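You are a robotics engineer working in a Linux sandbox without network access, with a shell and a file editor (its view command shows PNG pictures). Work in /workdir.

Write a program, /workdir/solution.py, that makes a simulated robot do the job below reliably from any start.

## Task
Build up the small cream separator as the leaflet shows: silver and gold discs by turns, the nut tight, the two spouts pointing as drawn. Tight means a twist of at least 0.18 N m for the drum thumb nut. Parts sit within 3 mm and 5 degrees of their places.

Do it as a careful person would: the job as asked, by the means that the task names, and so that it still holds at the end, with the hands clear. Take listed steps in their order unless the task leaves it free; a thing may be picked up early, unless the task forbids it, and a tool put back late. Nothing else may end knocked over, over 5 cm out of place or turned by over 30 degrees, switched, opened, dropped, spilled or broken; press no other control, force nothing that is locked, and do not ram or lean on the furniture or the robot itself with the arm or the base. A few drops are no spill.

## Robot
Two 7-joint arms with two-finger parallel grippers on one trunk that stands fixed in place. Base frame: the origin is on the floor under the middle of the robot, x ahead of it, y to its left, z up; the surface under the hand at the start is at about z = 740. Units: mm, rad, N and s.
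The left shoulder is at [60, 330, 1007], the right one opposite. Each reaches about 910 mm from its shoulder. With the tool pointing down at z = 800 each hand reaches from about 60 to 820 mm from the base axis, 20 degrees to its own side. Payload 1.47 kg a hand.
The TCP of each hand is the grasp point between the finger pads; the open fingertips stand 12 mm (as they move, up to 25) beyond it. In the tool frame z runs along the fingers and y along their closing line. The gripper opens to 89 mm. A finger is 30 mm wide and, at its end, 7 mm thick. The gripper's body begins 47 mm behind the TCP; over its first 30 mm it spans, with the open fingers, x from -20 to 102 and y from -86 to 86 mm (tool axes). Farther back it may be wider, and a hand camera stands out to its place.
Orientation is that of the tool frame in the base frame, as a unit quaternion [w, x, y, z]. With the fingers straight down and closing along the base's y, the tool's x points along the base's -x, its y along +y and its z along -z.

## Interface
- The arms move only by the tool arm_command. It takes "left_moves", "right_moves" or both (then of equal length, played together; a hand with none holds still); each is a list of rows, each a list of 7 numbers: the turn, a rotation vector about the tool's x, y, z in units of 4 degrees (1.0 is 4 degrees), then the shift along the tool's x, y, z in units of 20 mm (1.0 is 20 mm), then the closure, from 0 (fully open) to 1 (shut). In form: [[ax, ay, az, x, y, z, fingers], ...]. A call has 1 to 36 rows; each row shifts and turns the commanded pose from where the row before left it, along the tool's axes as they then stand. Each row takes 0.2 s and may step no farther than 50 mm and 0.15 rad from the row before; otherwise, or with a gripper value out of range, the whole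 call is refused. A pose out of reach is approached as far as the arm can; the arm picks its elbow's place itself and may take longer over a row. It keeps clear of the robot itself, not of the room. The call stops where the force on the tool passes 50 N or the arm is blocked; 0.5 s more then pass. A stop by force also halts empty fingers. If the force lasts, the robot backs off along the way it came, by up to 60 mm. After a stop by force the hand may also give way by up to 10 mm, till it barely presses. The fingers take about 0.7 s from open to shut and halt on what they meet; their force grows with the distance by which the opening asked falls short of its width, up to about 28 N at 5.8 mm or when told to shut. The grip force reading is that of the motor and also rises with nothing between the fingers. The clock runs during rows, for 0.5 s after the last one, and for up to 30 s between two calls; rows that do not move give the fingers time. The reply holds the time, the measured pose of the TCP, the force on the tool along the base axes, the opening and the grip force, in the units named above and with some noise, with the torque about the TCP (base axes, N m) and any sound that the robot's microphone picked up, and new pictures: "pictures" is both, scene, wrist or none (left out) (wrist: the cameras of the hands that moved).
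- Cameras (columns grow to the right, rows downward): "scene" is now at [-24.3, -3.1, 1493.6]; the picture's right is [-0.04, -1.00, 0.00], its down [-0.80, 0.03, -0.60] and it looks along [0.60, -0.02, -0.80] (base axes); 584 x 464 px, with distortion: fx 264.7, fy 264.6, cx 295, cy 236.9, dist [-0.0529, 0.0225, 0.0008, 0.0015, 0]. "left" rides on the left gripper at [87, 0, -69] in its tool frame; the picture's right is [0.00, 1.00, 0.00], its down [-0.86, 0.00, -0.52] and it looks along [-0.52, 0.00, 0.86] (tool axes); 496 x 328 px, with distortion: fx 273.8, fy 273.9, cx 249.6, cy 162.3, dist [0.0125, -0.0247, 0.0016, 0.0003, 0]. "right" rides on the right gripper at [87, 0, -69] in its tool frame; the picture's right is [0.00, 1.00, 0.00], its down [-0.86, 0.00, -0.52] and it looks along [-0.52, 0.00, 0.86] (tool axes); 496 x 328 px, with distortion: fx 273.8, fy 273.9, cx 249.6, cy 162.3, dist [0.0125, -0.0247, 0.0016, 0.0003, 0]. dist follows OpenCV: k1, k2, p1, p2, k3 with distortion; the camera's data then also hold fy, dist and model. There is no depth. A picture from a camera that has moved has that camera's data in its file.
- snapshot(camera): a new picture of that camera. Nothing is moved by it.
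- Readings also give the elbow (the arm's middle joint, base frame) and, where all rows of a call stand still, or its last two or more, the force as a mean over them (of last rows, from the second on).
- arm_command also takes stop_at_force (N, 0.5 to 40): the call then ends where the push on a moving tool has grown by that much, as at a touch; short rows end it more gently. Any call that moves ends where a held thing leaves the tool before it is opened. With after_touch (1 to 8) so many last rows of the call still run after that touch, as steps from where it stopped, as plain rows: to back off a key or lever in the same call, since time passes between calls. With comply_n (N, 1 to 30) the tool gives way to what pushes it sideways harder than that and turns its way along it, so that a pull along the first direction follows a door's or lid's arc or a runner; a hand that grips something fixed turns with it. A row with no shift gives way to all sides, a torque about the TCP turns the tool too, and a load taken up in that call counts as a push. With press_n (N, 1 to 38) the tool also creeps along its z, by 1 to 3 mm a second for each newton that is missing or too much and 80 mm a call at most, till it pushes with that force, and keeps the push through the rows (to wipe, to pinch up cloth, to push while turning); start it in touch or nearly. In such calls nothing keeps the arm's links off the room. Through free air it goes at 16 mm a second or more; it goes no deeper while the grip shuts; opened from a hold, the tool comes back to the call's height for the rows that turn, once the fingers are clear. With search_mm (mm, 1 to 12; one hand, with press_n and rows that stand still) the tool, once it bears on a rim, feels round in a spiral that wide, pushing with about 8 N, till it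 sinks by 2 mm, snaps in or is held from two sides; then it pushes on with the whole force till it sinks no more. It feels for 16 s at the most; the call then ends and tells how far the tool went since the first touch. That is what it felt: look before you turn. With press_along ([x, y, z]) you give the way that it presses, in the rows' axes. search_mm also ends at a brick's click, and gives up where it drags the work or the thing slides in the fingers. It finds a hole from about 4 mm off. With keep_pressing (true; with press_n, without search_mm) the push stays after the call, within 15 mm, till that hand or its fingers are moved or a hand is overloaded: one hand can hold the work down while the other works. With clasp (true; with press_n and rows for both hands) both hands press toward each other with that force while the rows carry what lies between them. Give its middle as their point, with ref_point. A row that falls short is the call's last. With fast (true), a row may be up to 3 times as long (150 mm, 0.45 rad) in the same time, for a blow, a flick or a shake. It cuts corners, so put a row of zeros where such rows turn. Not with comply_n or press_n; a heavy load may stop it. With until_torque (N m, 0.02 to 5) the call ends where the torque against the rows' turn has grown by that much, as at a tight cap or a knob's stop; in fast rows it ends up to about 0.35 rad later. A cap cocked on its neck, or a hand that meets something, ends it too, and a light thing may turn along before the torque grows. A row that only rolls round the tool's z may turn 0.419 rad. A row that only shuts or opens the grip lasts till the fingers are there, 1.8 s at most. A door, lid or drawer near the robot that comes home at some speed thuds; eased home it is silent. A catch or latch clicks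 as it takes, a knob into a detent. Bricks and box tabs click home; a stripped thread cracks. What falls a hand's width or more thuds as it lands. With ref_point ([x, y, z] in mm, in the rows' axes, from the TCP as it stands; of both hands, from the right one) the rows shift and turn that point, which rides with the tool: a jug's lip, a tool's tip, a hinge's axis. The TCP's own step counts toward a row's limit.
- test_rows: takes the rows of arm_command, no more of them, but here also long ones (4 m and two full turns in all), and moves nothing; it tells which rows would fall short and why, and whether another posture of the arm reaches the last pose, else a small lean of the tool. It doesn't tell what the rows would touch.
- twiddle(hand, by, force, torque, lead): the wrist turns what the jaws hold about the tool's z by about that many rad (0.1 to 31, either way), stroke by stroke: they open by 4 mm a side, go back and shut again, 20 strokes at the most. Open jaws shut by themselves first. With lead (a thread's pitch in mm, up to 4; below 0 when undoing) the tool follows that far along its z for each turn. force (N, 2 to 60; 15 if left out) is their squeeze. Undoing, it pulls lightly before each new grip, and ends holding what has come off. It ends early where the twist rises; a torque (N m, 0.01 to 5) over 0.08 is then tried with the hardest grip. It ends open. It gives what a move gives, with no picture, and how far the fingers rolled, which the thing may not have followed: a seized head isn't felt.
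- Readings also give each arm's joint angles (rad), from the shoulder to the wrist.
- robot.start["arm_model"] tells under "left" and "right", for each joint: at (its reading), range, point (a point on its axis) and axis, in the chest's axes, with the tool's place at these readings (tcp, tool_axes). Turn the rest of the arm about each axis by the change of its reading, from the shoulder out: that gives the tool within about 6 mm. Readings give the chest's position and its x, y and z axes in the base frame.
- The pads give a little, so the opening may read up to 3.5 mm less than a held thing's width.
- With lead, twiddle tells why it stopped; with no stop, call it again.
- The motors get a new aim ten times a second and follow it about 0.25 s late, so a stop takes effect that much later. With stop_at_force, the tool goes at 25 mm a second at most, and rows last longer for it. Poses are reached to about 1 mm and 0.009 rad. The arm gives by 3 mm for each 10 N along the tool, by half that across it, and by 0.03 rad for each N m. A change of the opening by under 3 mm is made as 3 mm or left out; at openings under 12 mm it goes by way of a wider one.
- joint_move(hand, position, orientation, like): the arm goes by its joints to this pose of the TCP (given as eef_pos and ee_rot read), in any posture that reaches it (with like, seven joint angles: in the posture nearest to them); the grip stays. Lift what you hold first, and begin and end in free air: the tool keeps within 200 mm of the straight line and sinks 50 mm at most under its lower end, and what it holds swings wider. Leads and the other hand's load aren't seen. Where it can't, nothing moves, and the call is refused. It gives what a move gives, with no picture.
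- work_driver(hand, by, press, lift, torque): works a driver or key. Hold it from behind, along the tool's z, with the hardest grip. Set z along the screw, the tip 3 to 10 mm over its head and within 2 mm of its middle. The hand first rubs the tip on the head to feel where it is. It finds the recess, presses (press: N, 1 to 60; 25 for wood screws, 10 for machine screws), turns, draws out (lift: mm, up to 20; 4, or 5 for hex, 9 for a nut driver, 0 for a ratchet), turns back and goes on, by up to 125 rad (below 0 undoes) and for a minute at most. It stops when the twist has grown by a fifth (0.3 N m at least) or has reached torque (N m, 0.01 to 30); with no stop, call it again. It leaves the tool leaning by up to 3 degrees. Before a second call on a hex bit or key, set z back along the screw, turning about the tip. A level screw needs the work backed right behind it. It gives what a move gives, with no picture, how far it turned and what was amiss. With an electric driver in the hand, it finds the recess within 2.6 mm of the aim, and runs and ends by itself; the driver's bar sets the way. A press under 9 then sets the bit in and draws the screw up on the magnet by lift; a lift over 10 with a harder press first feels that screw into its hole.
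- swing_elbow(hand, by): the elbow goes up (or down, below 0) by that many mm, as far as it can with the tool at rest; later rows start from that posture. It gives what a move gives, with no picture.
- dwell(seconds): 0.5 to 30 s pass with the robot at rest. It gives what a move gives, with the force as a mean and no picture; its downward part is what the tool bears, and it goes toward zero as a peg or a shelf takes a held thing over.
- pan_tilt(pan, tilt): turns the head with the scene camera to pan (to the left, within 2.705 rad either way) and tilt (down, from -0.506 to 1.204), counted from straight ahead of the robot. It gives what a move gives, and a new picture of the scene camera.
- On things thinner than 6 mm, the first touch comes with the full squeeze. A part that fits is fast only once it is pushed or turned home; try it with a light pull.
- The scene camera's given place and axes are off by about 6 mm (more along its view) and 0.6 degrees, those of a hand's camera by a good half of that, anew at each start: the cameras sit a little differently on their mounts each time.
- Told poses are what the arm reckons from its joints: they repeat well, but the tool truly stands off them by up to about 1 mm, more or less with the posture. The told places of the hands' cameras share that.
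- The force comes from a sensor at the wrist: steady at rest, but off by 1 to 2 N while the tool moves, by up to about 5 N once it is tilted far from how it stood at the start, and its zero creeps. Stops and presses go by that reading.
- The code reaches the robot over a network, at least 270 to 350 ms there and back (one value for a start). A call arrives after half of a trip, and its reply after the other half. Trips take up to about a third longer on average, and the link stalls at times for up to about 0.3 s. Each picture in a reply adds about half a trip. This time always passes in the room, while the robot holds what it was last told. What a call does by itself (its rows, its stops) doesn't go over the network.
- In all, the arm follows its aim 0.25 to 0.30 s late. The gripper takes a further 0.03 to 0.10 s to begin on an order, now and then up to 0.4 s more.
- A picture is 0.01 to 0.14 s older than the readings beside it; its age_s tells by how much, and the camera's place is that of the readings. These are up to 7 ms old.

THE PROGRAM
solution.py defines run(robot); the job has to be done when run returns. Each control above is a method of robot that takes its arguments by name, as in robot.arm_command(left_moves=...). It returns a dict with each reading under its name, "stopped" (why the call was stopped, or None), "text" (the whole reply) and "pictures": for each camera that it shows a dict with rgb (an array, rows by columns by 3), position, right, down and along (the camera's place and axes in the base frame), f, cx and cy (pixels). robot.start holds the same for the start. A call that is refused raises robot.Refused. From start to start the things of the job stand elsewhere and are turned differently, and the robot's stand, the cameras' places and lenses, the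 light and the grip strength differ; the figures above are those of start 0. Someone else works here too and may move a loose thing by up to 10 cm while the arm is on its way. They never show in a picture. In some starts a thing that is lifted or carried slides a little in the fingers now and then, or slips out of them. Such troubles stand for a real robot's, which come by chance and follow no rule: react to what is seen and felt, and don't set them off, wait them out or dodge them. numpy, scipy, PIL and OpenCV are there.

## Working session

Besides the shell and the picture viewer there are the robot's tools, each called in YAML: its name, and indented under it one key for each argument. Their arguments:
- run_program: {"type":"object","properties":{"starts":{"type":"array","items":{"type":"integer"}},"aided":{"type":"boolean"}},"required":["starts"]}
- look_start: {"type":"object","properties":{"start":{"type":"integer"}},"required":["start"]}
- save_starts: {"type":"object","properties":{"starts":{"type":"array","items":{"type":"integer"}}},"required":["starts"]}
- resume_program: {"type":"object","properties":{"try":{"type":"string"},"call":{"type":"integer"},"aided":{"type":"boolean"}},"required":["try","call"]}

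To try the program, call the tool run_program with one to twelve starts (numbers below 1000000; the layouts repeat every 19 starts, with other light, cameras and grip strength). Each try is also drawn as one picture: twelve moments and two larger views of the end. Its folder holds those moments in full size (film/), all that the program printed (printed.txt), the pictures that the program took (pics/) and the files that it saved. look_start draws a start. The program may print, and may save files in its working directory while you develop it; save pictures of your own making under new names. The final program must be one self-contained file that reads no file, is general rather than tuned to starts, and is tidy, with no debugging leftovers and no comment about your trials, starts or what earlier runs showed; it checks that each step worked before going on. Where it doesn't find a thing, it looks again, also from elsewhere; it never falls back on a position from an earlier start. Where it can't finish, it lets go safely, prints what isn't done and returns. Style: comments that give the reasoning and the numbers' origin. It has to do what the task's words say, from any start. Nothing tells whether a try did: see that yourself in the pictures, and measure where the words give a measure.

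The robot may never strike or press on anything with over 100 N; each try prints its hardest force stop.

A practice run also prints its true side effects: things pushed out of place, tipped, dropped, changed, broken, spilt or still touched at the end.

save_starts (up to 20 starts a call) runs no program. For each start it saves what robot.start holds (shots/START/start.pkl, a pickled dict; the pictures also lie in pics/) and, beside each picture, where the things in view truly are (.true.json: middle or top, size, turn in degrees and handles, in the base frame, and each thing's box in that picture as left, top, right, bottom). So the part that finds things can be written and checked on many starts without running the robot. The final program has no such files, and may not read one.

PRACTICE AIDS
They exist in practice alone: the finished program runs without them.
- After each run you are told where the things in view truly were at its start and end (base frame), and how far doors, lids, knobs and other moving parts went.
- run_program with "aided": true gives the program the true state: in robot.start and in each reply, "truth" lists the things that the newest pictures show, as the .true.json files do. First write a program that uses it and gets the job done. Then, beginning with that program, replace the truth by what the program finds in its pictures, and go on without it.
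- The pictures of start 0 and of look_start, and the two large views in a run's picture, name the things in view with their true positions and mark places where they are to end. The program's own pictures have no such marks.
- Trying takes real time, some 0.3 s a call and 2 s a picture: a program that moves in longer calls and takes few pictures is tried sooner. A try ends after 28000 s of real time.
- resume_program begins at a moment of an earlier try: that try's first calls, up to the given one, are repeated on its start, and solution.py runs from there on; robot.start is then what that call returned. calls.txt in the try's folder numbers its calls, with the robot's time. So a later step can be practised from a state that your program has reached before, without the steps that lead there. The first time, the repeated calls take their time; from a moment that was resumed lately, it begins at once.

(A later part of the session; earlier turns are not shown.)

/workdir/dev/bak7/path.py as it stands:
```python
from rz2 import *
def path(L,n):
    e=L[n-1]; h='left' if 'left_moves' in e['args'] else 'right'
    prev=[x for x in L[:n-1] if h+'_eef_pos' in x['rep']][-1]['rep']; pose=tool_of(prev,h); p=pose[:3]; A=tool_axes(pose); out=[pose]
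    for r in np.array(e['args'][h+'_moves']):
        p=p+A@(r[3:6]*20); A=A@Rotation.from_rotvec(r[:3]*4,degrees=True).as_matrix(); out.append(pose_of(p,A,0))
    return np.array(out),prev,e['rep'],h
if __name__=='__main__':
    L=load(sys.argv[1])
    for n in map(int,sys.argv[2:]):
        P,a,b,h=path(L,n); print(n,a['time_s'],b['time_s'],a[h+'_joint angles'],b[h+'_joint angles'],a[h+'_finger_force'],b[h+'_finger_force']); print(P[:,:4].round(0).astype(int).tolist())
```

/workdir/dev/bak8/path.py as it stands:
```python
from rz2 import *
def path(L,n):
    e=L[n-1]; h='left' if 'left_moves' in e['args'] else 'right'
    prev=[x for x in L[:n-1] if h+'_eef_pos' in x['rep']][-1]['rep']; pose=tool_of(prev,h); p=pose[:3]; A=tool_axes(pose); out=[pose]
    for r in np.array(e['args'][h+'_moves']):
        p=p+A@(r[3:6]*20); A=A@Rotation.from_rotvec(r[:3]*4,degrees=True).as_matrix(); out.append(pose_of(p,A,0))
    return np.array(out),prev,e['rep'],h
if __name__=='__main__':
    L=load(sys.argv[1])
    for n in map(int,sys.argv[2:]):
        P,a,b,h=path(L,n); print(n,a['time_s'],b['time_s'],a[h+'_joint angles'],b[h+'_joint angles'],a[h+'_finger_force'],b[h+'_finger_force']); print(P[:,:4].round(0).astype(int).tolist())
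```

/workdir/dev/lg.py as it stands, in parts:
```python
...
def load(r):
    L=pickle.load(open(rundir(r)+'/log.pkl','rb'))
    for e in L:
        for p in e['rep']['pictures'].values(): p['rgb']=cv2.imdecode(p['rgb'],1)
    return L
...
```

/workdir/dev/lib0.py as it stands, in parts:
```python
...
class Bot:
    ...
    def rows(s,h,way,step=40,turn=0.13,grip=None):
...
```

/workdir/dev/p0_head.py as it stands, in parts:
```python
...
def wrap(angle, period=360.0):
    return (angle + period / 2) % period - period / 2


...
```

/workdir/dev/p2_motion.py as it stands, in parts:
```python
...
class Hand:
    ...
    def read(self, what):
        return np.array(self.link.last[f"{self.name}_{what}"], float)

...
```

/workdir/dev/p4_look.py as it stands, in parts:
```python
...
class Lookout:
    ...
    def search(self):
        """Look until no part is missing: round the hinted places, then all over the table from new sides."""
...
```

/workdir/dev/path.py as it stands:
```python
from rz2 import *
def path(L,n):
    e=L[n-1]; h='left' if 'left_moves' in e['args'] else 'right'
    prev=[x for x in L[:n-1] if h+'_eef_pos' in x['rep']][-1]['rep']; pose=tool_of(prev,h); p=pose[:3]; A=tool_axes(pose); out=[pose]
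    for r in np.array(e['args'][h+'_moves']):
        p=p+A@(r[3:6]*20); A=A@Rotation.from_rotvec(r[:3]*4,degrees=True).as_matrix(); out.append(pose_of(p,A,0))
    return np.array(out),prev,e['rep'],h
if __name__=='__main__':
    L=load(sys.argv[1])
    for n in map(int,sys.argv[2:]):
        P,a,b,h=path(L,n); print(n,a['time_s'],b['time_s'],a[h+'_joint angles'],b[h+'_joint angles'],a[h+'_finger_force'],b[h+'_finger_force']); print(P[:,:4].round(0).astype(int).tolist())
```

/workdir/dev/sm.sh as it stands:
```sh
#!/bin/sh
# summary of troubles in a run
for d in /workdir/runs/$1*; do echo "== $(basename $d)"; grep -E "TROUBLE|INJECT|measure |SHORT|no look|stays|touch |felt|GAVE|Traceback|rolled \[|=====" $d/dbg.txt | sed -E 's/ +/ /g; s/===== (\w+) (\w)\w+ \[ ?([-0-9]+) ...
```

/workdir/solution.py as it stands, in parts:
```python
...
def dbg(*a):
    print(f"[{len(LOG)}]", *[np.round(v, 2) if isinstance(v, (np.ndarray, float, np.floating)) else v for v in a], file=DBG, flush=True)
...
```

run_program:
  starts: [121,122,123,124,126,130]

```text
start 121: the program ran to its end; ended at 2999 s after 682 calls; force stops 0; side effects: none; picture: runs/045_start121/film.png
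truly, at the start (base frame, mm): drum base middle [455.0, 27.0, 779.0], turned -25.0 degrees; cone disc middle [596.0, 250.0, 771.0], turned -98.0 degrees; cone disc middle [521.0, 350.0, 771.0], turned -98.0 degrees; cone disc middle [497.0, 175.0, 771.0], turned -98.0 degrees; cone disc middle [584.0, 163.0, 771.0], turned -98.0 degrees; cone disc middle [509.0, 262.0, 771.0], turned -98.0 degrees; top disc middle [608.0, 338.0, 775.0], turned -98.0 degrees; drum hood middle [474.0, -125.0, 770.0], turned -48.0 degrees; milk spout middle [511.0, -291.0, 759.0], turned -104.0 degrees; cream spout middle [714.0, -236.0, 759.0], turned -94.0 degrees; float chamber middle [459.0, -501.0, 762.0], turned 144.0 degrees; float middle [619.0, -446.0, 752.0], turned -145.0 degrees; milk tank middle [778.0, -13.0, 794.0], turned 27.0 degrees; drum thumb nut middle [576.0, 1.0, 746.0], turned 107.0 degrees; peg board middle [553.0, 256.0, 760.0], turned -98.0 degrees; separator stand crank middle [702.0, -100.0, 781.0], turned to 0.0 degrees (shut 0.0, open 360.0)
truly, at the end (base frame, mm): milk spout middle [577.0, -77.0, 863.0], turned 135.0 degrees; cream spout middle [577.0, -125.0, 893.0], turned -134.0 degrees; float chamber middle [599.0, -103.0, 926.0], turned 179.0 degrees; float middle [600.0, -102.0, 935.0], turned -131.0 degrees; milk tank middle [789.0, 210.0, 794.0], turned -80.0 degrees
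truly, parts that move: separator stand crank turns from 0 (shut) to 360 (open) degrees: 0 at the start, 0 to 0 on the way, 0 at the end
gave up tank
calls 682 cpu 623.9

start 122: the program ran to its end; ended at 1845 s after 473 calls; force stops 0; side effects: none; picture: runs/045_start122/film.png
truly, at the start (base frame, mm): drum base middle [734.0, -29.0, 779.0], turned 73.0 degrees; cone disc middle [505.0, 100.0, 771.0], turned -92.0 degrees; cone disc middle [420.0, 191.0, 771.0], turned -92.0 degrees; cone disc middle [414.0, 15.0, 771.0], turned -92.0 degrees; cone disc middle [502.0, 12.0, 771.0], turned -92.0 degrees; cone disc middle [417.0, 103.0, 771.0], turned -92.0 degrees; top disc middle [508.0, 188.0, 775.0], turned -92.0 degrees; drum hood middle [486.0, -93.0, 770.0], turned 38.0 degrees; milk spout middle [517.0, -273.0, 759.0], turned -67.0 degrees; cream spout middle [709.0, -299.0, 759.0], turned -114.0 degrees; float chamber middle [532.0, -549.0, 762.0], turned -162.0 degrees; float middle [723.0, -524.0, 752.0], turned 165.0 degrees; milk tank middle [715.0, 322.0, 794.0], turned -180.0 degrees; drum thumb nut middle [607.0, 30.0, 746.0], turned 74.0 degrees; peg board middle [461.0, 101.0, 760.0], turned -92.0 degrees
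truly, at the end (base frame, mm): milk spout middle [576.0, -78.0, 863.0], turned 135.0 degrees; cream spout middle [577.0, -124.0, 893.0], turned -134.0 degrees; float chamber middle [600.0, -100.0, 926.0], turned -114.0 degrees; milk tank middle [601.0, -101.0, 995.0], turned 165.0 degrees
truly, parts that move: separator stand crank turns from 0 (shut) to 360 (open) degrees: 0 at the start, 0 to 0 on the way, -0 at the end
calls 472 cpu 230.4

start 123: the program ran to its end; ended at 2687 s after 524 calls; force stops 0; side effects: none; picture: runs/045_start123/film.png
truly, at the start (base frame, mm): drum base middle [485.0, 8.0, 779.0], turned -147.0 degrees; cone disc middle [572.0, 209.0, 771.0], turned -85.0 degrees; cone disc middle [477.0, 289.0, 771.0], turned -85.0 degrees; cone disc middle [492.0, 114.0, 771.0], turned -85.0 degrees; cone disc middle [580.0, 121.0, 771.0], turned -85.0 degrees; cone disc middle [485.0, 201.0, 771.0], turned -85.0 degrees; top disc middle [565.0, 296.0, 775.0], turned -85.0 degrees; drum hood middle [512.0, -120.0, 770.0], turned 153.0 degrees; milk spout middle [531.0, -309.0, 759.0], turned 165.0 degrees; cream spout middle [753.0, -320.0, 759.0], turned 131.0 degrees; float chamber middle [611.0, -558.0, 762.0], turned 67.0 degrees; float middle [758.0, -508.0, 752.0], turned -11.0 degrees; milk tank middle [730.0, 226.0, 794.0], turned 89.0 degrees; drum thumb nut middle [565.0, -9.0, 746.0], turned 171.0 degrees; peg board middle [529.0, 205.0, 760.0], turned -85.0 degrees
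truly, at the end (base frame, mm): drum base middle [650.0, -101.0, 874.0], turned -180.0 degrees; drum hood middle [651.0, -100.0, 873.0], turned 137.0 degrees; milk spout middle [557.0, -353.0, 759.0], turned -156.0 degrees; cream spout middle [753.0, -320.0, 759.0], turned 131.0 degrees; float chamber middle [611.0, -558.0, 762.0], turned 67.0 degrees; float middle [758.0, -508.0, 752.0], turned -11.0 degrees; milk tank middle [730.0, 226.0, 794.0], turned 89.0 degrees; drum thumb nut middle [650.0, -101.0, 910.0], turned -63.0 degrees
truly, parts that move: separator stand crank turns from 0 (shut) to 360 (open) degrees: 0 at the start, 0 to 0 on the way, 0 at the end
gave up milk
calls 524 cpu 798.1

start 124: the program ran to its end; ended at 2493 s after 568 calls; force stops 0; side effects: none; picture: runs/045_start124/film.png
truly, at the start (base frame, mm): drum base middle [380.0, -14.0, 779.0], turned -18.0 degrees; cone disc middle [473.0, 194.0, 771.0], turned -93.0 degrees; cone disc middle [390.0, 287.0, 771.0], turned -93.0 degrees; cone disc middle [380.0, 111.0, 771.0], turned -93.0 degrees; cone disc middle [468.0, 106.0, 771.0], turned -93.0 degrees; cone disc middle [385.0, 199.0, 771.0], turned -93.0 degrees; top disc middle [478.0, 282.0, 775.0], turned -93.0 degrees; drum hood middle [379.0, -141.0, 770.0], turned -19.0 degrees; milk spout middle [389.0, -303.0, 759.0], turned 77.0 degrees; cream spout middle [557.0, -358.0, 759.0], turned 96.0 degrees; float chamber middle [541.0, -562.0, 762.0], turned -152.0 degrees; float middle [706.0, -70.0, 752.0], turned 78.0 degrees; milk tank middle [736.0, 130.0, 794.0], turned 76.0 degrees; drum thumb nut middle [568.0, -168.0, 746.0], turned -50.0 degrees; peg board middle [429.0, 196.0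, 760.0], turned -93.0 degrees; separator stand crank middle [602.0, -100.0, 781.0], turned to 0.0 degrees (shut 0.0, open 360.0)
truly, at the end (base frame, mm): milk spout middle [477.0, -75.0, 863.0], turned 134.0 degrees; cream spout middle [477.0, -123.0, 893.0], turned -135.0 degrees; float chamber middle [501.0, -99.0, 926.0], turned -121.0 degrees; float middle [501.0, -99.0, 935.0], turned 83.0 degrees; milk tank middle [505.0, 74.0, 810.0], turned 39.0 degrees
truly, parts that move: separator stand crank turns from 0 (shut) to 360 (open) degrees: 0 at the start, 0 to 0 on the way, 0 at the end
gave up tank
calls 568 cpu 580.3

start 126: the program ran to its end; ended at 2620 s after 645 calls; force stops 0; side effects: none; picture: runs/045_start126/film.png
truly, at the start (base frame, mm): drum base middle [621.0, 2.0, 779.0], turned 51.0 degrees; cone disc middle [452.0, 216.0, 771.0], turned -89.0 degrees; cone disc middle [362.0, 302.0, 771.0], turned -89.0 degrees; cone disc middle [365.0, 126.0, 771.0], turned -89.0 degrees; cone disc middle [453.0, 128.0, 771.0], turned -89.0 degrees; cone disc middle [364.0, 214.0, 771.0], turned -89.0 degrees; top disc middle [450.0, 304.0, 775.0], turned -89.0 degrees; drum hood middle [433.0, -62.0, 770.0], turned 151.0 degrees; milk spout middle [405.0, -304.0, 759.0], turned 162.0 degrees; cream spout middle [580.0, -308.0, 759.0], turned -90.0 degrees; float chamber middle [499.0, -514.0, 762.0], turned 107.0 degrees; float middle [711.0, -324.0, 752.0], turned 47.0 degrees; milk tank middle [654.0, 276.0, 794.0], turned 84.0 degrees; drum thumb nut middle [586.0, 127.0, 746.0], turned -172.0 degrees; peg board middle [408.0, 215.0, 760.0], turned -89.0 degrees; separator stand crank middle [652.0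, -100.0, 781.0], turned to 0.0 degrees (shut 0.0, open 360.0)
truly, at the end (base frame, mm): cone disc middle [609.0, 29.0, 748.0], turned -167.0 degrees; cone disc middle [455.0, -226.0, 748.0], turned -145.0 degrees; milk spout middle [525.0, -78.0, 863.0], turned 137.0 degrees; cream spout middle [527.0, -122.0, 893.0], turned -135.0 degrees; float chamber middle [550.0, -98.0, 926.0], turned 146.0 degrees; milk tank middle [549.0, -97.0, 995.0], turned 37.0 degrees; separator stand crank middle [652.0, -100.0, 781.0], turned to 0.0 degrees (shut 0.0, open 360.0)
truly, parts that move: separator stand crank turns from 0 (shut) to 360 (open) degrees: 0 at the start, 0 to 0 on the way, 0 at the end
gave up gold
calls 645 cpu 371.8

start 130: the program ran to its end; ended at 4981 s after 1158 calls; force stops 0; side effects: none; picture: runs/045_start130/film.png
truly, at the start (base frame, mm): drum base middle [378.0, 118.0, 779.0], turned 118.0 degrees; cone disc middle [458.0, 311.0, 771.0], turned -91.0 degrees; cone disc middle [371.0, 400.0, 771.0], turned -91.0 degrees; cone disc middle [369.0, 224.0, 771.0], turned -91.0 degrees; cone disc middle [457.0, 223.0, 771.0], turned -91.0 degrees; cone disc middle [370.0, 312.0, 771.0], turned -91.0 degrees; top disc middle [459.0, 399.0, 775.0], turned -91.0 degrees; drum hood middle [357.0, -44.0, 770.0], turned -29.0 degrees; milk spout middle [405.0, -219.0, 759.0], turned 159.0 degrees; cream spout middle [640.0, -218.0, 759.0], turned -100.0 degrees; float chamber middle [528.0, -427.0, 762.0], turned 27.0 degrees; float middle [664.0, -393.0, 752.0], turned -54.0 degrees; milk tank middle [642.0, 312.0, 794.0], turned 148.0 degrees; drum thumb nut middle [789.0, 63.0, 746.0], turned -122.0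 degrees; separator stand crank middle [652.0, 0.0, 781.0], turned to 0.0 degrees (shut 0.0, open 360.0); peg board middle [414.0, 312.0, 760.0], turned -91.0 degrees
truly, at the end (base frame, mm): drum base middle [549.0, 1.0, 874.0], turned 0.0 degrees; cone disc middle [575.0, -36.0, 853.0], turned -140.0 degrees; drum hood middle [549.0, 2.0, 873.0], turned -38.0 degrees; milk spout middle [404.0, -215.0, 759.0], turned 161.0 degrees; cream spout middle [640.0, -218.0, 759.0], turned -100.0 degrees; float chamber middle [528.0, -427.0, 762.0], turned 27.0 degrees; float middle [664.0, -393.0, 752.0], turned -54.0 degrees; milk tank middle [642.0, 312.0, 794.0], turned 148.0 degrees; drum thumb nut middle [549.0, 1.0, 910.0], turned -41.0 degrees; peg board middle [414.0, 312.0, 760.0], turned -91.0 degrees
truly, parts that move: separator stand crank turns from 0 (shut) to 360 (open) degrees: 0 at the start, 0 to 0 on the way, 0 at the end
gave up silver
gave up milk
calls 1158 cpu 758.9
```

```bash
cd /workdir/dev; sh sm.sh 045 | grep -v "^\[[0-9]*\] =" | cut -c1-130 | awk '{k=$0; sub(/^\[[0-9]+\] */,"",k); if(k!=p)print; p=k}' | head -190
```

```text
== 045_start121
[37] INJECT base 12
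[38] !! right hand stopped short (injected slip) 
[51] measure base [577.0 -80.2 878.5] tip 18.5 low 90.9 0.8
[85] INJECT silver 9
[86] !! right hand stopped short (injected slip) 
[98] measure silver [484.3 -27.6 748.1] tip 0.1 low -0.1 0.9
[104] touch -4.8 -3.3 [-0.6 -0.7 3.8]
[105] stays down 6.0
[113] touch -4.5 -3.0 [-0.8 -1. 4.1]
[118] !! right hand SLIP 4
[129] measure silver [ 619.1 -217.2 750.7] tip 177.1 low 1.8 0.6
[139] rolled [ 2.2 1.6 -2.2 -0.4 0.0 0.0] 55.7 [ 0.6 -0.4 6.3] [45.8]
[145] measure silver [480.2 -21.1 748.1] tip 0.3 low -0.3 0.9
[151] touch -4.7 -3.2 [-0.9 -1.2 3.9]
[152] stays down 6.0
[160] touch -4.6 -3.1 [-0.6 -1.4 4. ]
[161] stays down 21.0
[169] touch -4.9 -3.3 [-0.6 -0.9 3.9]
[171] stays down 21.0
[179] touch -4.6 -3.2 [-0.9 -1. 3.7]
[210] INJECT silver 2
[211] !! left hand stopped short (injected slip) 
[220] measure silver [596.3 250.3 770.5] tip 0.3 low 22.1 0.8
[253] INJECT silver 16
[254] !! left hand stopped short (injected slip) 
[267] measure silver [575.9 -0.1 748.9] tip 1.0 low 0.2 0.9
[282] measure silver [374.1 -63.0 791.0] tip 54.1 low 23.5 0.3
[286] measure silver [565.4 51.3 771.4] tip 88.4 low 3.2 0.2
[291] measure silver [525.2 68.5 748.0] tip 0.4 low -0.4 0.9
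[292] !! thumb nut is not where it was 
[305] touch -4.9 -3.4 [-0.3 -0.3 3.1]
[306] stays down 36.0
[314] touch -4.7 -3.1 [ 0.9 -0.3 2.8]
[318] !! right hand SLIP 18
[329] measure silver [481.5 -45.4 748.8] tip 178.3 low 0.2 0.7
[340] rolled [-0.3 0.2 -1.1 -0.0 -0.1 0.0] 54.5 [-1.7 1.3 9.5] [41.5]
[346] measure silver [454.3 44.0 748.1] tip 0.4 low -0.3 0.9
[353] touch -4.9 -3.4 [-0.9 -0.5 4. ]
[355] stays down 36.0
[363] touch -4.8 -3.3 [-1. -0.4 3.8]
[396] INJECT hood 7
[397] !! right hand stopped short (injected slip) 
[408] measure hood [ 474.4 -123.6 770.0] tip 0.0 low 0.2 0.8
[499] INJECT float 8
[500] !! right hand stopped short (injected slip) 
[509] measure float [ 573.9 -308.9 751.9] tip 0.7 low 0.4 0.7
[527] INJECT tank 15
[528] !! right hand stopped short (injected slip) 
[539] measure tank [336.8 -56.5 819.9] tip 59.7 low 2.3 0.3
[544] measure tank [783. 206.8 799.9] tip 178.7 low 6.6 0.7
[544] TROUBLE no hand can take the milk tank 
[557] measure tank [421.2 478.2 824.0] tip 66.0 low 3.6 0.3
[577] !! milk tank was not found 
[589] measure tank [413.5 477.8 824.2] tip 66.0 low 3.8 0.3
[607] !! milk tank was not found 
[630] measure tank [550.7 480.7 822.7] tip 66.7 low 2.1 0.2
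[640] !! milk tank was not found 
[656] measure tank [441.9 211.2 835.3] tip 105.9 low 4.9 0.2
[668] measure tank [404.8 421.6 835.6] tip 120.9 low 3.8 0.2
[677] !! milk tank was not found 
[682] GAVE UP tank
== 045_start122
[37] INJECT base 10
[38] !! right hand stopped short (injected slip) 
[50] measure base [665.5 8.9 779.9] tip 0.0 low 0.9 0.8
[73] INJECT silver 2
[74] !! right hand stopped short (injected slip) 
[83] measure silver [413.4 16.1 771.0] tip 0.4 low 22.6 0.9
[132] INJECT gold 13
[133] !! right hand stopped short (injected slip) 
[146] measure gold [597.8 86.8 749.4] tip 177.9 low 0.7 0.8
[158] rolled [-2.0 -0.3 -1.4 -0.1 0.0 -0.0] 55.2 [-0.4 0.2 3.2] [43.5]
[166] measure gold [ 589.8 -407.5 748.1 ] tip 1.1 low -0.7 0.9
[172] touch -4.3 -2.9 [-1.2 0.4 4.3]
[173] stays down 0.0
[181] touch -3.9 -2.5 [-0.9 -0.3 3.8]
[198] INJECT silver 15
[199] !! right hand stopped short (injected slip) 
[210] measure silver [443.0 68. 760.3] tip 179.2 low 11.9 0.8
[220] rolled [-0.1 0.1 -1.1 0.2 -0.0 0.0] 55.6 [-0.4 0.3 4.1] [39.5]
[226] measure silver [ 581.7 -417.2 748.5] tip 0.1 low 0.2 0.9
[234] touch -4.3 -2.8 [-1.2 0.4 4.1]
[235] stays down 15.0
[243] touch -4.2 -2.7 [-1.1 0.3 4.2]
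[261] INJECT top 13
[262] !! left hand stopped short (injected slip) 
[274] measure top [647.2 8.4 754.0] tip 0.1 low 0.5 0.9
[350] INJECT cream 7
[351] !! right hand stopped short (injected slip) 
[368] measure cream [ 564.6 -263.6 758.7] tip 0.4 low -0.7 0.8
[388] INJECT chamber 12
[389] !! right hand stopped short (injected slip) 
[402] measure chamber [ 591.6 -301.0 761.9] tip 0.5 low -1.1 0.9
[420] INJECT float 16
[421] !! right hand stopped short (injected slip) 
[430] measure float [ 672.0 -247.0 752.6] tip 0.9 low 1.0 0.9
[449] INJECT tank 6
[450] !! left hand stopped short (injected slip) 
[459] measure tank [682.2 197.9 793.3] tip 0.0 low 0.3 0.8
== 045_start123
[34] INJECT base 10
[35] !! right hand stopped short (injected slip) 
[44] measure base [519.7 13.7 785.4] tip 11.5 low 0.5 0.8
[96] INJECT silver 11
[97] !! right hand stopped short (injected slip) 
[109] measure silver [529.0 -21.2 749.0] tip 178.2 low 0.3 0.8
[119] rolled [ 1.5 -0.1 -1.7 0.0 0.2 -0.1] 55.5 [-0.9 -0.9 4.5] [40.2]
[125] measure silver [ 652.1 -412.7 748.2] tip 0.1 low -0.1 0.9
[133] touch -4.8 -3.3 [-1.7 0.1 3.8]
[134] stays down 0.0
[142] touch -4.5 -3.2 [-1. 0.2 4.6]
[143] stays down 6.0
[151] touch -4.8 -3.3 [-1.4 0. 3.5]
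[152] stays down 6.0
[160] touch -4.8 -3.3 [-1.7 0.5 3.5]
[164] !! right hand SLIP 18
[177] INJECT gold 7
[178] !! left hand stopped short (injected slip) 
[187] measure gold [541.2 137.8 760.2] tip 0.4 low 11.8 0.9
[195] touch -5.1 -3.6 [-0.4 -0.9 2.9]
[197] stays down 21.0
[205] touch -5.0 -3.6 [-1.3 -1.3 3.4]
[207] stays down 21.0
[215] touch -4.6 -3.1 [-1.4 -1.2 3.3]
[216] stays down 36.0
[224] touch -5.3 -3.5 [-0.2 0.6 3.6]
[256] INJECT top 6
[257] !! left hand stopped short (injected slip) 
[266] measure top [593.1 179.6 775.2] tip 23.7 low 11.6 0.8
[283] measure top [ 652.8 -423.4 753.6 ] tip 0.2 low 0.0 0.9
[303] INJECT hood 4
[304] !! right hand stopped short (injected slip) 
[316] measure hood [ 520.9 -120.6 769.9 ] tip 0.2 low 0.0 0.9
[363] INJECT milk 14
[364] !! right hand stopped short (injected slip) 
[383] measure milk [ 586.9 -339.6 758.0] tip 179.6 low -1.2 0.7
[383] TROUBLE no hand can take the milk spout 
[392] measure milk [ 532.2 -383.8 801.1] tip 79.3 low 3.5 0.2
[395] measure milk [ 503.2 -454.9 802.0] tip 108.0 low 2.3 0.4
[415] measure milk [ 356.1 -236.2 799.1] tip 91.6 low 2.0 0.2
[418] measure milk [ 587.2 -339.6 757.8] tip 179.5 low -1.6 0.8
[418] TROUBLE no hand can take the milk spout 
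[428] measure milk [ 518.4 -244.4 800.1] tip 75.5 low 2.5 0.2
[452] measure milk [ 496.3 -361.8 814.9] tip 79.0 low 17.3 0.2
[455] !! milk spout was not found 
[463] measure milk [ 514.4 -242.4 801.3] tip 99.4 low 2.3 0.2
[467] measure milk [ 532.4 -385.4 807.5 ] tip 78.0 low 9.8 0.3
[481] measure milk [ 587.3 -339.5 758.4] tip 179.6 low -0.9 0.8
[481] TROUBLE no hand can take the milk spout 
[491] measure milk [ 539.6 -384.1 804.4] tip 77.2 low 6.8 0.3
[514] measure milk [ 419.4 -595.6 801.1] tip 95.3 low 3.0 0.2
[517] measure milk [ 536.1 -499.7 794.0] tip 58.6 low -1.3 0.2
[519] measure milk [ 572.8 -688.5 797.5] tip 118.9 low -1.1 0.2
[519] !! milk spout was not found 
[524] GAVE UP milk
== 045_start124
[50] INJECT silver 4
[51] !! left hand stopped short (injected slip) 
[60] measure silver [395.8 38.5 749.0] tip 0.2 low 0.6 0.9
[80] INJECT gold 8
[81] !! right hand stopped short (injected slip) 
[90] measure gold [645.3 38.2 748.2] tip 0.1 low -0.1 0.9
[125] touch -4.2 -2.7 [-1.2 0.8 3.9]
[126] stays down 0.0
[134] touch -4.6 -3.1 [1.1 0.1 3.1]
[137] INJECT gold 13
[138] !! left hand stopped short (injected slip) 
[150] measure gold [536.2 52.6 748.8] tip 0.1 low 0.5 0.9
[156] touch -4.2 -2.7 [-1.3 1.3 4.2]
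[160] !! left hand SLIP 15
[172] measure gold [422.0 -35.8 749.3] tip 177.7 low 0.5 0.8
[183] rolled [ 2.5 -2.4 -0.7 -0.1 -0.6 -0.1] 54.0 [-0.8 -1.5 9.3] [52.8]
[190] measure gold [606.0 121.4 749.3 ] tip 178.7 low 0.7 0.8
[202] rolled [ 1.5 -0.2 -0.9 0.0 -0.3 -0.0] 54.0 [-2. 0.2 7. ] [41.4]
[210] measure gold [602.6 201.0 748.4] tip 0.2 low 0.0 0.9
[218] touch -4.3 -2.8 [0.7 0.2 3.2]
[219] stays down 15.0
[227] touch -4.5 -3.0 [1.1 0.2 3.1]
[252] measure silver [405.5 -0.2 748.7] tip 0.2 low 0.3 0.9
[259] touch -4.5 -3.0 [-2.1 -1.7 3.6]
[262] INJECT silver 8
[263] !! right hand stopped short (injected slip) 
[276] measure silver [517.0 41.7 748.4] tip 0.2 low 0.0 0.9
[284] touch -4.2 -2.7 [-0.8 0. 2.1]
[318] INJECT hood 11
[319] !! right hand stopped short (injected slip) 
[331] measure hood [ 380.4 -143.3 769.7] tip 0.2 low -0.1 0.9
[405] INJECT cream 12
[406] !! right hand stopped short (injected slip) 
```

```bash
cd /workdir/dev; sh sm.sh 045_start12[46] | grep -E "==|INJECT|!!|GAVE|TROUBLE|measure" | grep -v "injected" | tail -n +18 | cut -c1-100 | head -75; sh sm.sh 045_start130 | grep -E "==|INJECT|!!|GAVE|TROUBLE|measure" | grep -v "injected" | cut -c1-100 | head -40
```

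```text
[415] measure cream [ 497.3 -332.9 758.4] tip 0.3 low -0.8 0.8
[435] !! right hand SLIP 5
[443] measure chamber [ 541.8 -563.5 761.8] tip 0.3 low -0.9 0.9
[448] INJECT chamber 11
[460] measure chamber [ 525.3 -269.6 761.8 ] tip 0.2 low -0.9 0.9
[493] INJECT tank 10
[502] measure tank [615.8 27.0 793.3] tip 0.0 low 0.3 0.8
[509] !! right hand SLIP 12
[522] measure tank [503.5 74.6 809.4] tip 27.4 low -2.1 0.7
[522] TROUBLE no hand can take the milk tank 
[532] measure tank [503.7 74.6 808.7] tip 26.7 low -2.5 0.7
[532] TROUBLE no hand can take the milk tank 
[544] measure tank [246.0 198.3 821.8] tip 58.3 low 5.0 0.3
[547] measure tank [503.3 75.6 809.9] tip 27.7 low -1.8 0.6
[553] measure tank [505.9 74.2 809.4 ] tip 25.0 low -1.1 0.8
[553] TROUBLE no hand can take the milk tank 
[563] measure tank [504. 74.9 808.4] tip 26.5 low -2.7 0.6
[563] TROUBLE no hand can take the milk tank 
[568] GAVE UP tank
== 045_start126
[35] INJECT base 12
[51] measure base [477.1 48.6 778.2] tip 0.1 low -0.7 0.8
[88] INJECT gold 16
[98] measure gold [451.4 114.0 771.6] tip 27.4 low 11.4 0.9
[113] measure gold [556.1 33.1 748.5 ] tip 0.2 low 0.1 0.9
[152] !! right hand SLIP 17
[163] measure gold [485.1 132.2 771.6 ] tip 80.4 low 2.6 0.4
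[165] measure gold [548.5 -63.4 856.9] tip 174.3 low 107.4 0.7
[171] !! hand met something over the gold disc 
[179] measure gold [484.0 140.1 766.8] tip 82.7 low -1.9 0.5
[181] measure gold [485.1 107.1 771.1] tip 78.8 low 2.0 0.4
[186] measure gold [349.8 132.9 790.0] tip 72.3 low 20.9 0.6
[188] measure gold [403.3 229.4 770.4] tip 118.4 low 8.9 0.4
[191] measure gold [547.9 -37.1 791.7 ] tip 84.1 low 23.0 0.2
[198] measure gold [420.7 91.7 765.3] tip 112.5 low 2.1 0.4
[200] measure gold [376.6 90.5 765.7] tip 115.1 low 3.3 0.3
[203] measure gold [547.8 -63.3 856.4] tip 174.1 low 106.9 0.8
[221] measure gold [ 442.0 -185.4 747.6] tip 0.4 low -0.8 0.9
[223] !! milk spout is not where it was 
[247] !! right hand SLIP 5
[256] measure gold [ 434.2 -176.8 747.6] tip 0.6 low -0.9 0.9
[266] !! right hand SLIP 11
[271] GAVE UP gold
[277] INJECT silver 13
[305] INJECT silver 16
[319] measure silver [487.8 2.4 749.0] tip 0.1 low 0.7 0.9
[362] !! silver disc slipped out of the fingers 
[375] INJECT top 8
[385] measure top [538.6 32.7 756.4] tip 120.3 low -1.9 0.6
[404] measure top [ 451.8 -202.4 762.9] tip 23.1 low -0.5 0.9
[420] measure top [545.0 43.9 753.8] tip 0.2 low 0.3 0.9
[442] INJECT hood 7
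[455] measure hood [431.1 -67.3 769.5] tip 0.1 low -0.2 1.0
[508] INJECT milk 7
[526] measure milk [ 460.9 -230.2 758.2] tip 0.2 low -0.9 0.9
[589] INJECT tank 13
[621] !! milk tank was not found 
[631] measure tank [597.8 51.8 800.8] tip 9.1 low 0.1 0.9
== 045_start130
[33] INJECT base 7
[48] measure base [451.5 59.5 783.6] tip 0.1 low 4.6 0.7
[69] INJECT silver 16
[82] measure silver [601.2 -56.6 765.8] tip 72.4 low -3.3 0.2
[97] measure silver [268.4 79.9 772.4] tip 78.5 low 3.4 0.2
[98] measure silver [1014.6 -96.7 756.0] tip 130.6 low -0.7 0.8
[105] measure silver [ 644.9 -643.7 770.1] tip 68.2 low 1.0 0.3
[109] measure silver [ 280.7 -313.8 780.6] tip 100.2 low 14.3 0.4
[117] measure silver [637.1 -58.9 784.0] tip 38.4 low 20.1 0.2
[120] measure silver [ 652.4 -179.7 760.2] tip 21.8 low 2.2 0.4
[122] measure silver [536.4 -79.4 770.8 ] tip 92.6 low 3.1 0.2
[129] TROUBLE no hand can take the silver disc 
[138] measure silver [627.1 -28.8 765.1] tip 59.1 low -3.1 0.2
[148] measure silver [ 647.2 -178.3 760.8] tip 23.4 low 2.1 0.4
[156] measure silver [645.5 -80.3 764.5] tip 96.3 low -2.4 0.2
[157] measure silver [1010.9 -85.3 759.4] tip 130.9 low 2.7 0.8
[163] measure silver [ 268.1 -107.6 763.5] tip 89.3 low -4.5 0.2
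[168] measure silver [ 649.7 -646.3 766.3] tip 110.3 low 2.4 0.3
[178] measure silver [582.5 -35.0 856.8] tip 74.5 low 87.6 0.5
[179] measure silver [1008.1 100.9 759.6] tip 131.8 low 3.2 0.8
[182] measure silver [579.8 -33.5 859.1] tip 149.8 low 105.5 0.7
[188] measure silver [900.2 -99.2 780.0] tip 77.2 low 10.9 0.2
[190] TROUBLE no hand can take the silver disc 
[200] measure silver [368.1 223.6 773.4] tip 0.0 low 25.1 0.8
[204] measure silver [302.4 139.8 784.8] tip 63.5 low 16.0 0.2
[218] measure silver [274.2 104.9 780.8] tip 87.4 low 12.5 0.3
[223] measure silver [1020.5 184.8 753.4] tip 130.9 low -3.2 0.9
[232] measure silver [629.6 25.8 788.5] tip 133.7 low 32.9 0.2
[237] measure silver [ 282.9 -316.3 768.7] tip 100.5 low 2.4 0.4
[239] measure silver [ 262.0 -418.7 788.0] tip 105.4 low 22.8 0.3
[247] measure silver [ 645.7 -181.9 757.6] tip 19.2 low 0.6 0.5
[247] measure silver [1025.6 -7.6 756.2] tip 155.4 low 3.3 0.7
[253] measure silver [923.4 -82.1 761.6] tip 108.2 low -2.8 0.2
[256] measure silver [ 639.5 -646.3 766.7] tip 109.9 low 2.7 0.3
[257] TROUBLE no hand can take the silver disc 
[265] measure silver [606.6 -67.5 769.1] tip 103.0 low 3.4 0.2
[271] measure silver [261.5 175.7 770.3] tip 90.5 low 2.3 0.3
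[274] measure silver [369.2 311.4 773.9] tip 0.1 low 25.6 0.7
[279] measure silver [623.7 -3.9 783.1] tip 61.0 low 14.6 0.2
```

```bash
cd /workdir/dev; cat > /tmp/fl.py <<'EOF'
import glob,re
n=s=0; rows=[]
for f in sorted(glob.glob('/workdir/runs/0[34]*/dbg.txt')):
    L=open(f).read().split('\n'); run=f.split('/')[-2]
    blocks=[]; 
    for l in L:
        if '=====' in l: blocks.append([l])
        elif blocks: blocks[-1].append(l)
    nat=sum(1 for b in blocks if not any('touch ' in l for l in b) and any('left the tool' in l and 'TROUBLE' in l for l in b))
    for b in blocks:
        t=[l for l in b if '] touch ' in l]
        if not t or any('stays down' in l for l in b) or any('INJECT' in l for l in b): continue
        gap=[l for l in b if '] gap ' in l]
        if not gap: continue
        tr=[l for l in b if 'TROUBLE' in l and ('left the tool' in l or 'slipped' in l or 'shifted' in l)]
        held=[re.sub(r' +',' ',l.split('held')[1]) for l in b if '] held' in l]
        rows.append((run,nat,gap[0].split()[2:4],t[0].split()[2:4],[h.split()[-1] for h in held],[re.search(r'tip (\S+)',h)[1] for h in held],tr and (tr[0].split()[0],re.findall(r'row (\d+) of (\d+)',tr[0]))))
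for r in rows:
    if r[0]>='036': print(*r)
print(len(rows),sum(bool(r[-1]) for r in rows))
EOF
python3 /tmp/fl.py | tr -d "'" | tail -60
```

```text
039_start81 0 [54.0, 15.5] [-4.31, -2.89] [54.0] [0.42] ([57], [])
039_start81 0 [54.0, 15.6] [-4.44, -3.09] [] [] ([94], [])
039_start81 0 [54.0, 15.9] [-4.81, -3.39] [54.0, 54.0, 54.0] [0.55, 0.98, 0.89] []
040_start73 0 [54.0, 17.7] [-4.69, -3.19] [54.0, 54.0, 54.0] [0.35, 0.46, 0.29] ([37], [])
043_start112 0 [54.5, 18.2] [-4.41, -2.99] [] [] ([80], [])
043_start112 0 [54.1, 16.3] [-3.76, -2.49] [54.1, 54.1, 54.1] [0.56, 0.79, 0.84] []
043_start112 0 [54.1, 16.5] [-3.54, -2.19] [] [] ([184], [])
043_start112 0 [54.1, 16.6] [-3.16, -1.89] [54.1, 54.1, 54.1] [0.95, 0.56, 0.24] []
043_start112 0 [54.1, 16.0] [-3.11, -1.69] [54.1, 54.1, 54.1] [0.52, 0.29, 0.41] []
043_start113 2 [54.4, 19.6] [-4.36, -3.09] [54.4, 54.4, 54.4] [0.38, 0.28, 0.39] []
043_start113 2 [54.1, 20.0] [-4.31, -2.89] [54.1] [0.26] ([172], [])
043_start113 2 [54.1, 20.2] [-4.61, -3.19] [54.1, 54.1, 54.1] [0.34, 0.17, 0.24] []
043_start115 0 [54.3, 26.7] [-4.64, -3.29] [54.3, 54.3, 53.9] [0.06, 0.46, 0.61] ([117], [])
043_start115 0 [54.3, 26.8] [-4.14, -2.79] [54.3] [0.42] ([226], [])
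043_start115 0 [53.9, 26.8] [-4.31, -2.89] [53.9, 53.9, 53.9] [0.33, 0.37, 0.26] []
043_start117 1 [54.1, 16.6] [-4.61, -3.19] [54.1, 54.1, 54.1] [0.43, 0.61, 0.46] []
043_start117 1 [54.1, 21.2] [-4.64, -3.29] [] [] ([207], [])
043_start117 1 [54.1, 21.8] [-4.61, -3.19] [54.1, 54.1, 54.1] [0.17, 0.5, 0.3] []
043_start117 1 [54.3, 20.9] [-4.59, -3.09] [54.3, 54.3, 54.3] [0.33, 0.42, 0.43] []
043_start118 0 [54.0, 16.3] [-4.01, -2.59] [54.0, 54.0, 54.0] [0.53, 0.52, 0.35] []
043_start119 1 [54.4, 18.3] [-3.91, -2.49] [54.4, 54.4, 54.4] [0.17, 0.27, 0.23] []
043_start119 1 [54.4, 20.2] [-3.61, -2.19] [54.4, 54.4, 54.4] [0.29, 0.24, 0.34] []
044_start120 0 [54.3, 22.8] [-4.46, -3.19] [54.0] [0.61] ([80], [])
044_start120 0 [54.3, 22.8] [-4.04, -2.69] [54.3, 54.3, 54.3] [0.63, 0.45, 0.61] []
044_start120 0 [54.0, 18.6] [-4.41, -2.99] [54.0, 54.0, 54.0] [0.47, 0.63, 0.62] []
044_start124 2 [54.0, 14.5] [-4.44, -3.09] [] [] ([210], [])
044_start124 2 [54.0, 17.4] [-4.11, -2.69] [54.0, 54.0, 54.0] [0.25, 0.39, 0.48] []
044_start124 2 [54.0, 21.7] [-4.24, -2.89] [54.0, 54.0, 54.0] [0.33, 0.59, 0.46] []
044_start125 2 [54.4, 18.4] [-4.14, -2.79] [54.4, 54.4, 54.4] [0.16, 0.67, 0.57] []
044_start125 2 [54.1, 17.6] [-4.26, -2.99] [54.1, 54.1, 54.1] [0.12, 0.13, 0.29] []
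044_start127 1 [54.0, 15.9] [-4.34, -2.99] [54.0, 54.0, 54.0] [0.36, 0.31, 0.25] []
045_start121 0 [54.0, 26.0] [-4.51, -3.09] [54.0, 54.0] [0.22, 0.78] ([118], [])
045_start121 0 [54.0, 23.9] [-4.64, -3.29] [54.0, 54.0, 54.0] [0.8, 0.94, 0.24] []
045_start121 0 [54.0, 26.7] [-4.76, -3.19] [54.0] [0.2] ([318], [])
045_start121 0 [54.0, 25.8] [-4.81, -3.39] [54.0, 54.0, 54.0] [0.68, 0.57, 0.47] []
045_start122 0 [54.0, 20.7] [-3.94, -2.59] [54.0, 54.0, 54.0] [0.4, 0.53, 0.34] []
045_start122 0 [54.0, 20.6] [-4.29, -2.79] [54.0, 54.0, 54.0] [0.25, 0.26, 0.18] []
045_start123 0 [54.0, 19.4] [-4.81, -3.39] [54.0] [0.8] ([164], [])
045_start123 0 [54.0, 18.7] [-5.31, -3.59] [54.0, 53.6, 53.6] [0.51, 0.6, 0.73] []
045_start124 2 [54.0, 16.7] [-4.21, -2.79] [54.0] [0.04] ([160], [])
045_start124 2 [54.0, 21.5] [-4.51, -3.09] [54.0, 54.0, 54.0] [0.53, 0.07, 0.13] []
045_start124 2 [54.3, 21.8] [-4.29, -2.79] [54.3, 54.0, 54.0] [0.68, 0.83, 0.66] []
045_start126 0 [54.4, 17.1] [-4.61, -3.19] [54.1] [0.06] ([152], [])
045_start126 0 [54.4, 17.8] [-4.44, -3.09] [] [] ([247], [])
045_start126 0 [54.4, 17.8] [-4.31, -2.89] [54.1] [0.53] ([266], [])
045_start126 0 [54.4, 18.0] [-3.84, -2.49] [54.1, 54.1, 54.1] [0.51, 0.56, 0.55] ([362], [])
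045_start130 0 [54.0, 16.7] [-4.44, -3.09] [54.0, 54.0, 54.0] [0.45, 0.47, 0.58] []
045_start130 0 [54.0, 19.0] [-4.39, -2.89] [54.0, 54.0, 54.0] [0.27, 0.34, 0.1] []
50 20
```

```bash
cd /workdir/dev; sed -n 255,300p p5_job.py; sed -n '/^class Hand/,$p' p2_motion.py | sed -n '1,200p' | grep -n -A42 "def move"
```

```text
        """Go straight down to `beyond` mm under a pose, or until the part rests. Returns how far short of it that was.

        A stop comes 0.25 s late, which at 7.5 mm a second adds about 6 N.
        """
        if hand.aim[2] > pose[2] + 16 and not hand.move(np.r_[hand.aim[:2], pose[2] + 15, hand.aim[3:]],
                                                        step=2.5, stop_at_force=4, settle=0):
            return hand.aim[2] - pose[2]
        hand.move(np.r_[hand.aim[:2], pose[2] - beyond, hand.aim[3:]], step=1.5, stop_at_force=4)
        return hand.pose()[2] - pose[2]

    def set_down(self, hand, target, heading, lift):
        """Bring the held part over the target and lower it; if it lands on a rim, look again and find the way in."""
        allowed, beyond = LANDINGS.get(target.kind if self.room.off_axis(target.foot) < 20 else None, LANDINGS[None])
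        # Feeling round under pressure would drag the loose rings aside, so over them other places are tried from above.
        on_rings = target.kind in ON_RINGS
        asides = [0 * UP] * 2 + (RING_TRIES if on_rings else [0 * UP])
        TAG[0] = "hover"
        self.go(hand, raised(self.placing(hand, target, heading), lift))
        self.check_load(hand)
        for attempt, aside in enumerate(asides):
            TAG[0] = "place"
            hand.must_move(raised(self.placing(hand, target, heading), lift - 14), step=7, pictures="wrist")
            self.check_load(hand)
            pose = self.placing(hand, target, heading)
            hand.must_move(pose + np.r_[aside + (lift - 16) * UP, 0, 0, 0])
            short = self.lower(hand, pose, beyond)
            dbg("placed", short, hand.read("wrist_force"), hand.gap(), aside)
            if short > allowed and target.foot[2] < BOARD:
                self.lose_round(target.foot)
                raise Trouble(f"something is in the way of setting the {NAMES[target.kind]} down")
            if short <= allowed and aside.any():
                # The rings below stood aside; drawing this part past the middle by their play brings them back.
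                middle = raised(pose, short + 1)
                hand.move(middle - np.r_[1.7 * unit(aside), 0, 0, 0], middle, step=1, stop_at_force=12)
                short = self.lower(hand, pose, beyond)
            elif short > allowed and attempt > 0 and not on_rings and hand.holding():
                down = -tool_axes(hand.aim)[2]
                hand.command(np.array([hand.aim] * 3), press_n=8, search_mm=4, press_along=down.tolist())
                short = self.lower(hand, pose, beyond)
                dbg("felt", short, hand.read("wrist_force"), hand.gap())
            if not hand.holding():
                raise Trouble(f"the {NAMES[target.kind]} slipped out of the fingers")
            if short <= allowed:
                return
            hand.must_move(np.r_[hand.aim[:2], pose[2] + max(lift - 14, short + 6), hand.aim[3:]], step=6, settle=0)
        raise Trouble(f"the {NAMES[target.kind]} does not go down into its place")
100:    def move(self, *way, step=35.0, settle=2, **options):
101-        """Go through these poses. Still rows at the end let the arm catch up with its aim."""
102-        poses = between([self.aim, *way], step, 7.5)
103-        return self.command(np.vstack([poses] + [poses[-1]] * settle), **options)
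104-
105-    def must_move(self, *way, **options):
106-        if not self.move(*way, **options):
107-            raise Trouble(f"the {self.name} hand stopped short ({self.link.last['stopped'] or 'out of reach'})")
108-
109-    def set_opening(self, opening, **options):
110-        self.opening = float(np.clip(opening, 0, OPEN))
111-        self.command(np.array([self.aim] * 2), **options)
112-
113-    def holding(self):
114-        """Whether the fingers still stand on a part, short of the opening asked."""
115-        return self.load is not None and self.gap() > self.opening + 2.5
116-
117-    def carried(self, pose):
118-        """The held part, were the tool at this pose."""
119-        axes = tool_axes(pose)
120-        yaw = None if self.load.yaw is None else wrap(self.load.yaw + pose[3])
121-        return Body(self.load.kind, pose[:3] + axes @ self.load.foot, axes @ self.load.axes, yaw, self.load.swell)
122-
123-    def hold(self, body, pose):
124-        """Note that this body rides with the tool, which stands at this pose."""
125-        axes = tool_axes(pose)
126-        yaw = None if body.yaw is None else body.yaw - pose[3]
127-        self.load = Body(body.kind, (body.foot - pose[:3]) @ axes, axes.T @ body.axes, yaw, body.swell)
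128-
129-    def view(self):
130-        """What the hand's camera sees: the last reply's picture if there is one, else a new one."""
131-        pictures = self.link.last.get("pictures") or {}
132-        if self.name not in pictures:
133-            pictures = self.link.call("snapshot", camera=self.name)["pictures"]
134-        return View(pictures[self.name], self.mount, self.pose(), self.gap())
135-
136-    def sighting(self, point, distance, heading, lean):
137-        """The pose whose camera looks straight at a point from this far."""
138-        pose = np.r_[0, 0, 0, heading, lean, 0.0]
139-        pose[:3] = point - tool_axes(pose) @ (CAMERA + distance * SIGHT)
140-        return pose
141-
142-    def home(self):
```

```bash
cd /workdir/dev; cat > /tmp/fs.py <<'EOF'
from path import *
import re
for run,n in [('39:81',57),('39:81',94),('40:73',37),('43:112',80),('43:112',184),('43:113',172),('43:115',117),('43:115',226),('43:117',207),('44:120',80),('44:124',210),('45:121',118),('45:121',318),('45:123',164),('45:124',160),('45:126',152),('45:126',247),('45:126',266),('45:126',362)]:
    L=load(run)
    sh=[e for e in L[:n] if e['tag']=='shut'][0:]; k=sh[-1]['n']
    e=L[n-1]; P,a,b,h=path(L,n); m=re.search(r'row (\d+)',str(b['stopped'])); r=int(m[1]) if m else len(P)-1
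    d=np.diff(P[:,:4],axis=0); d[:,3]=wrap(d[:,3])
    print(run,n,e['tag'],'row',r,'of',len(P)-1,'t since shut %.1f'%(b['time_s']-L[k-1]['rep']['time_s']),'z',round(b[h+'_eef_pos'][2]),'steps(xy,z,turn)',[(round(np.hypot(*x[:2])),round(x[2]),round(x[3])) for x in d[max(r-5,0):r]])
EOF
PYTHONPATH=.:$PYTHONPATH python3 /tmp/fs.py; grep -n -A8 '^DISC\|"silver":' p1_vision.py | head -40
```

```text
39:81 57 hover row 6 of 22 t since shut 4.2 z 828 steps(xy,z,turn) [(26, 0, -7), (26, 0, -7), (26, 0, -7), (26, 0, -7), (26, 0, -7)]
39:81 94 lift row 5 of 5 t since shut 1.6 z 802 steps(xy,z,turn) [(0, 10, 0), (0, 10, 0), (0, 10, 0), (0, 0, 0), (0, 0, 0)]
40:73 37 place row 9 of 16 t since shut 13.3 z 920 steps(xy,z,turn) [(0, -2, 0), (0, -2, 0), (0, -2, 0), (0, -2, 0), (0, -2, 0)]
43:112 80 lift row 1 of 5 t since shut 0.9 z 774 steps(xy,z,turn) [(0, 10, 0)]
43:112 184 lift row 5 of 5 t since shut 1.8 z 802 steps(xy,z,turn) [(0, 10, 0), (0, 10, 0), (0, 10, 0), (0, 0, 0), (0, 0, 0)]
43:113 172 hover row 10 of 15 t since shut 5.1 z 954 steps(xy,z,turn) [(0, 32, 0), (0, 32, 0), (0, 32, 0), (0, 32, 0), (29, 0, 0)]
43:115 117 place row 1 of 3 t since shut 8.9 z 942 steps(xy,z,turn) [(0, -2, 0)]
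43:115 226 hover row 10 of 20 t since shut 5.0 z 851 steps(xy,z,turn) [(29, 0, 3), (29, 0, 3), (29, 0, 3), (29, 0, 3), (0, 32, 0)]
43:117 207 lift row 5 of 5 t since shut 1.8 z 802 steps(xy,z,turn) [(0, 10, 0), (0, 10, 0), (0, 10, 0), (0, 0, 0), (0, 0, 0)]
44:120 80 hover row 5 of 15 t since shut 4.0 z 902 steps(xy,z,turn) [(0, 33, 0), (0, 33, 0), (0, 33, 0), (12, 0, 5), (12, 0, 5)]
44:124 210 lift row 5 of 5 t since shut 1.8 z 803 steps(xy,z,turn) [(0, 10, 0), (0, 10, 0), (0, 10, 0), (0, 0, 0), (0, 0, 0)]
45:121 118 place row 4 of 4 t since shut 10.0 z 942 steps(xy,z,turn) [(0, -6, 0), (0, -6, 0), (0, 0, 0), (0, 0, 0)]
45:121 318 hover row 18 of 21 t since shut 6.7 z 954 steps(xy,z,turn) [(0, 32, 0), (0, 32, 0), (29, 0, 0), (29, 0, 0), (29, 0, 0)]
45:123 164 hover row 18 of 18 t since shut 6.7 z 954 steps(xy,z,turn) [(33, 0, 0), (33, 0, 0), (33, 0, 0), (0, 0, 0), (0, 0, 0)]
45:124 160 hover row 15 of 15 t since shut 5.7 z 955 steps(xy,z,turn) [(29, 0, 0), (29, 0, 0), (29, 0, 0), (0, 0, 0), (0, 0, 0)]
45:126 152 hover row 17 of 17 t since shut 6.1 z 956 steps(xy,z,turn) [(29, 0, 0), (29, 0, 0), (29, 0, 0), (0, 0, 0), (0, 0, 0)]
45:126 247 lift row 5 of 5 t since shut 1.8 z 802 steps(xy,z,turn) [(0, 10, 0), (0, 10, 0), (0, 10, 0), (0, 0, 0), (0, 0, 0)]
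45:126 266 hover row 11 of 15 t since shut 5.2 z 955 steps(xy,z,turn) [(0, 32, 0), (0, 32, 0), (0, 32, 0), (29, 0, 0), (29, 0, 0)]
45:126 362 place row 8 of 12 t since shut 17.2 z 895 steps(xy,z,turn) [(0, -1, 0), (0, -1, 0), (0, -1, 0), (0, -1, 0), (0, -1, 0)]
65:DISC = Shape([[(7.5, 15), (12.5, 15), (27, 0), (28, 0), (28, 1.5), (13, 16.5), (7.5, 16.5)]],
66-             [(28, 1.5), (13, 16.5), (7.5, 16.5)], under=[(13, 11.5), (8, 13)])
67-SHAPES = {
68-    "stand": Shape([ring(53.8, 57.8, 88, 112),
69-                    [(0, 0), (44, 0), (36, 25), (36, 60), (57.8, 78), (57.8, 90), (0, 90)],
70-                    ring(0, 14.8, 88, 95), ring(0, 4.5, 93, 105)],
71-                   [(57.8, 112), (53.8, 112), (14.8, 95)]),
72-    "tank": Shape([[(0, 0), (53.3, 0), (57, 11), (82.2, 40), (82.2, 94.5), (79.2, 94.5), (79.2, 41), (54, 13), (0, 13)],
73-                   ring(0, 5.5, 10, 86), ring(0, 11.9, 86, 106)],
--
87:    "silver": DISC,
88-    "gold": DISC,
89-    "float": Shape([ring(0, 25, 0, 8.4), ring(0, 6.5, 8.4, 22.4)], [(24.8, 8.4), (6.5, 22.4)], [(25, 0.5)]),
90-    "nut": Shape([ring(6, 13.1, 0, 13)], [(13.1, 13), (6, 13)], [(13.1, 0), (6, 0)]),
91-}
92:NAMES = {"base": "drum base", "silver": "silver disc", "gold": "gold disc", "top": "top disc", "hood": "drum hood",
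93-         "nut": "thumb nut", "milk": "milk spout", "cream": "cream spout", "chamber": "float chamber",
94-         "float": "float", "tank": "milk tank"}
95-
96-# Hue (degrees), least saturation and least brightness of the coloured parts; the others are grey or white.
97-TINTS = {"stand": (-15, 16, 0.3, 0.15), "cream": (28, 65, 0.42, 0.15), "gold": (31, 65, 0.45, 0.25),
98-         "nut": (24, 68, 0.3, 0.2), "top": (200, 240, 0.25, 0.15), "float": (10, 28, 0.52, 0.55),
99-         "chamber": (90, 170, 0.19, 0.15), "mat": (65, 175, 0.11, 0.1)}
100-
```

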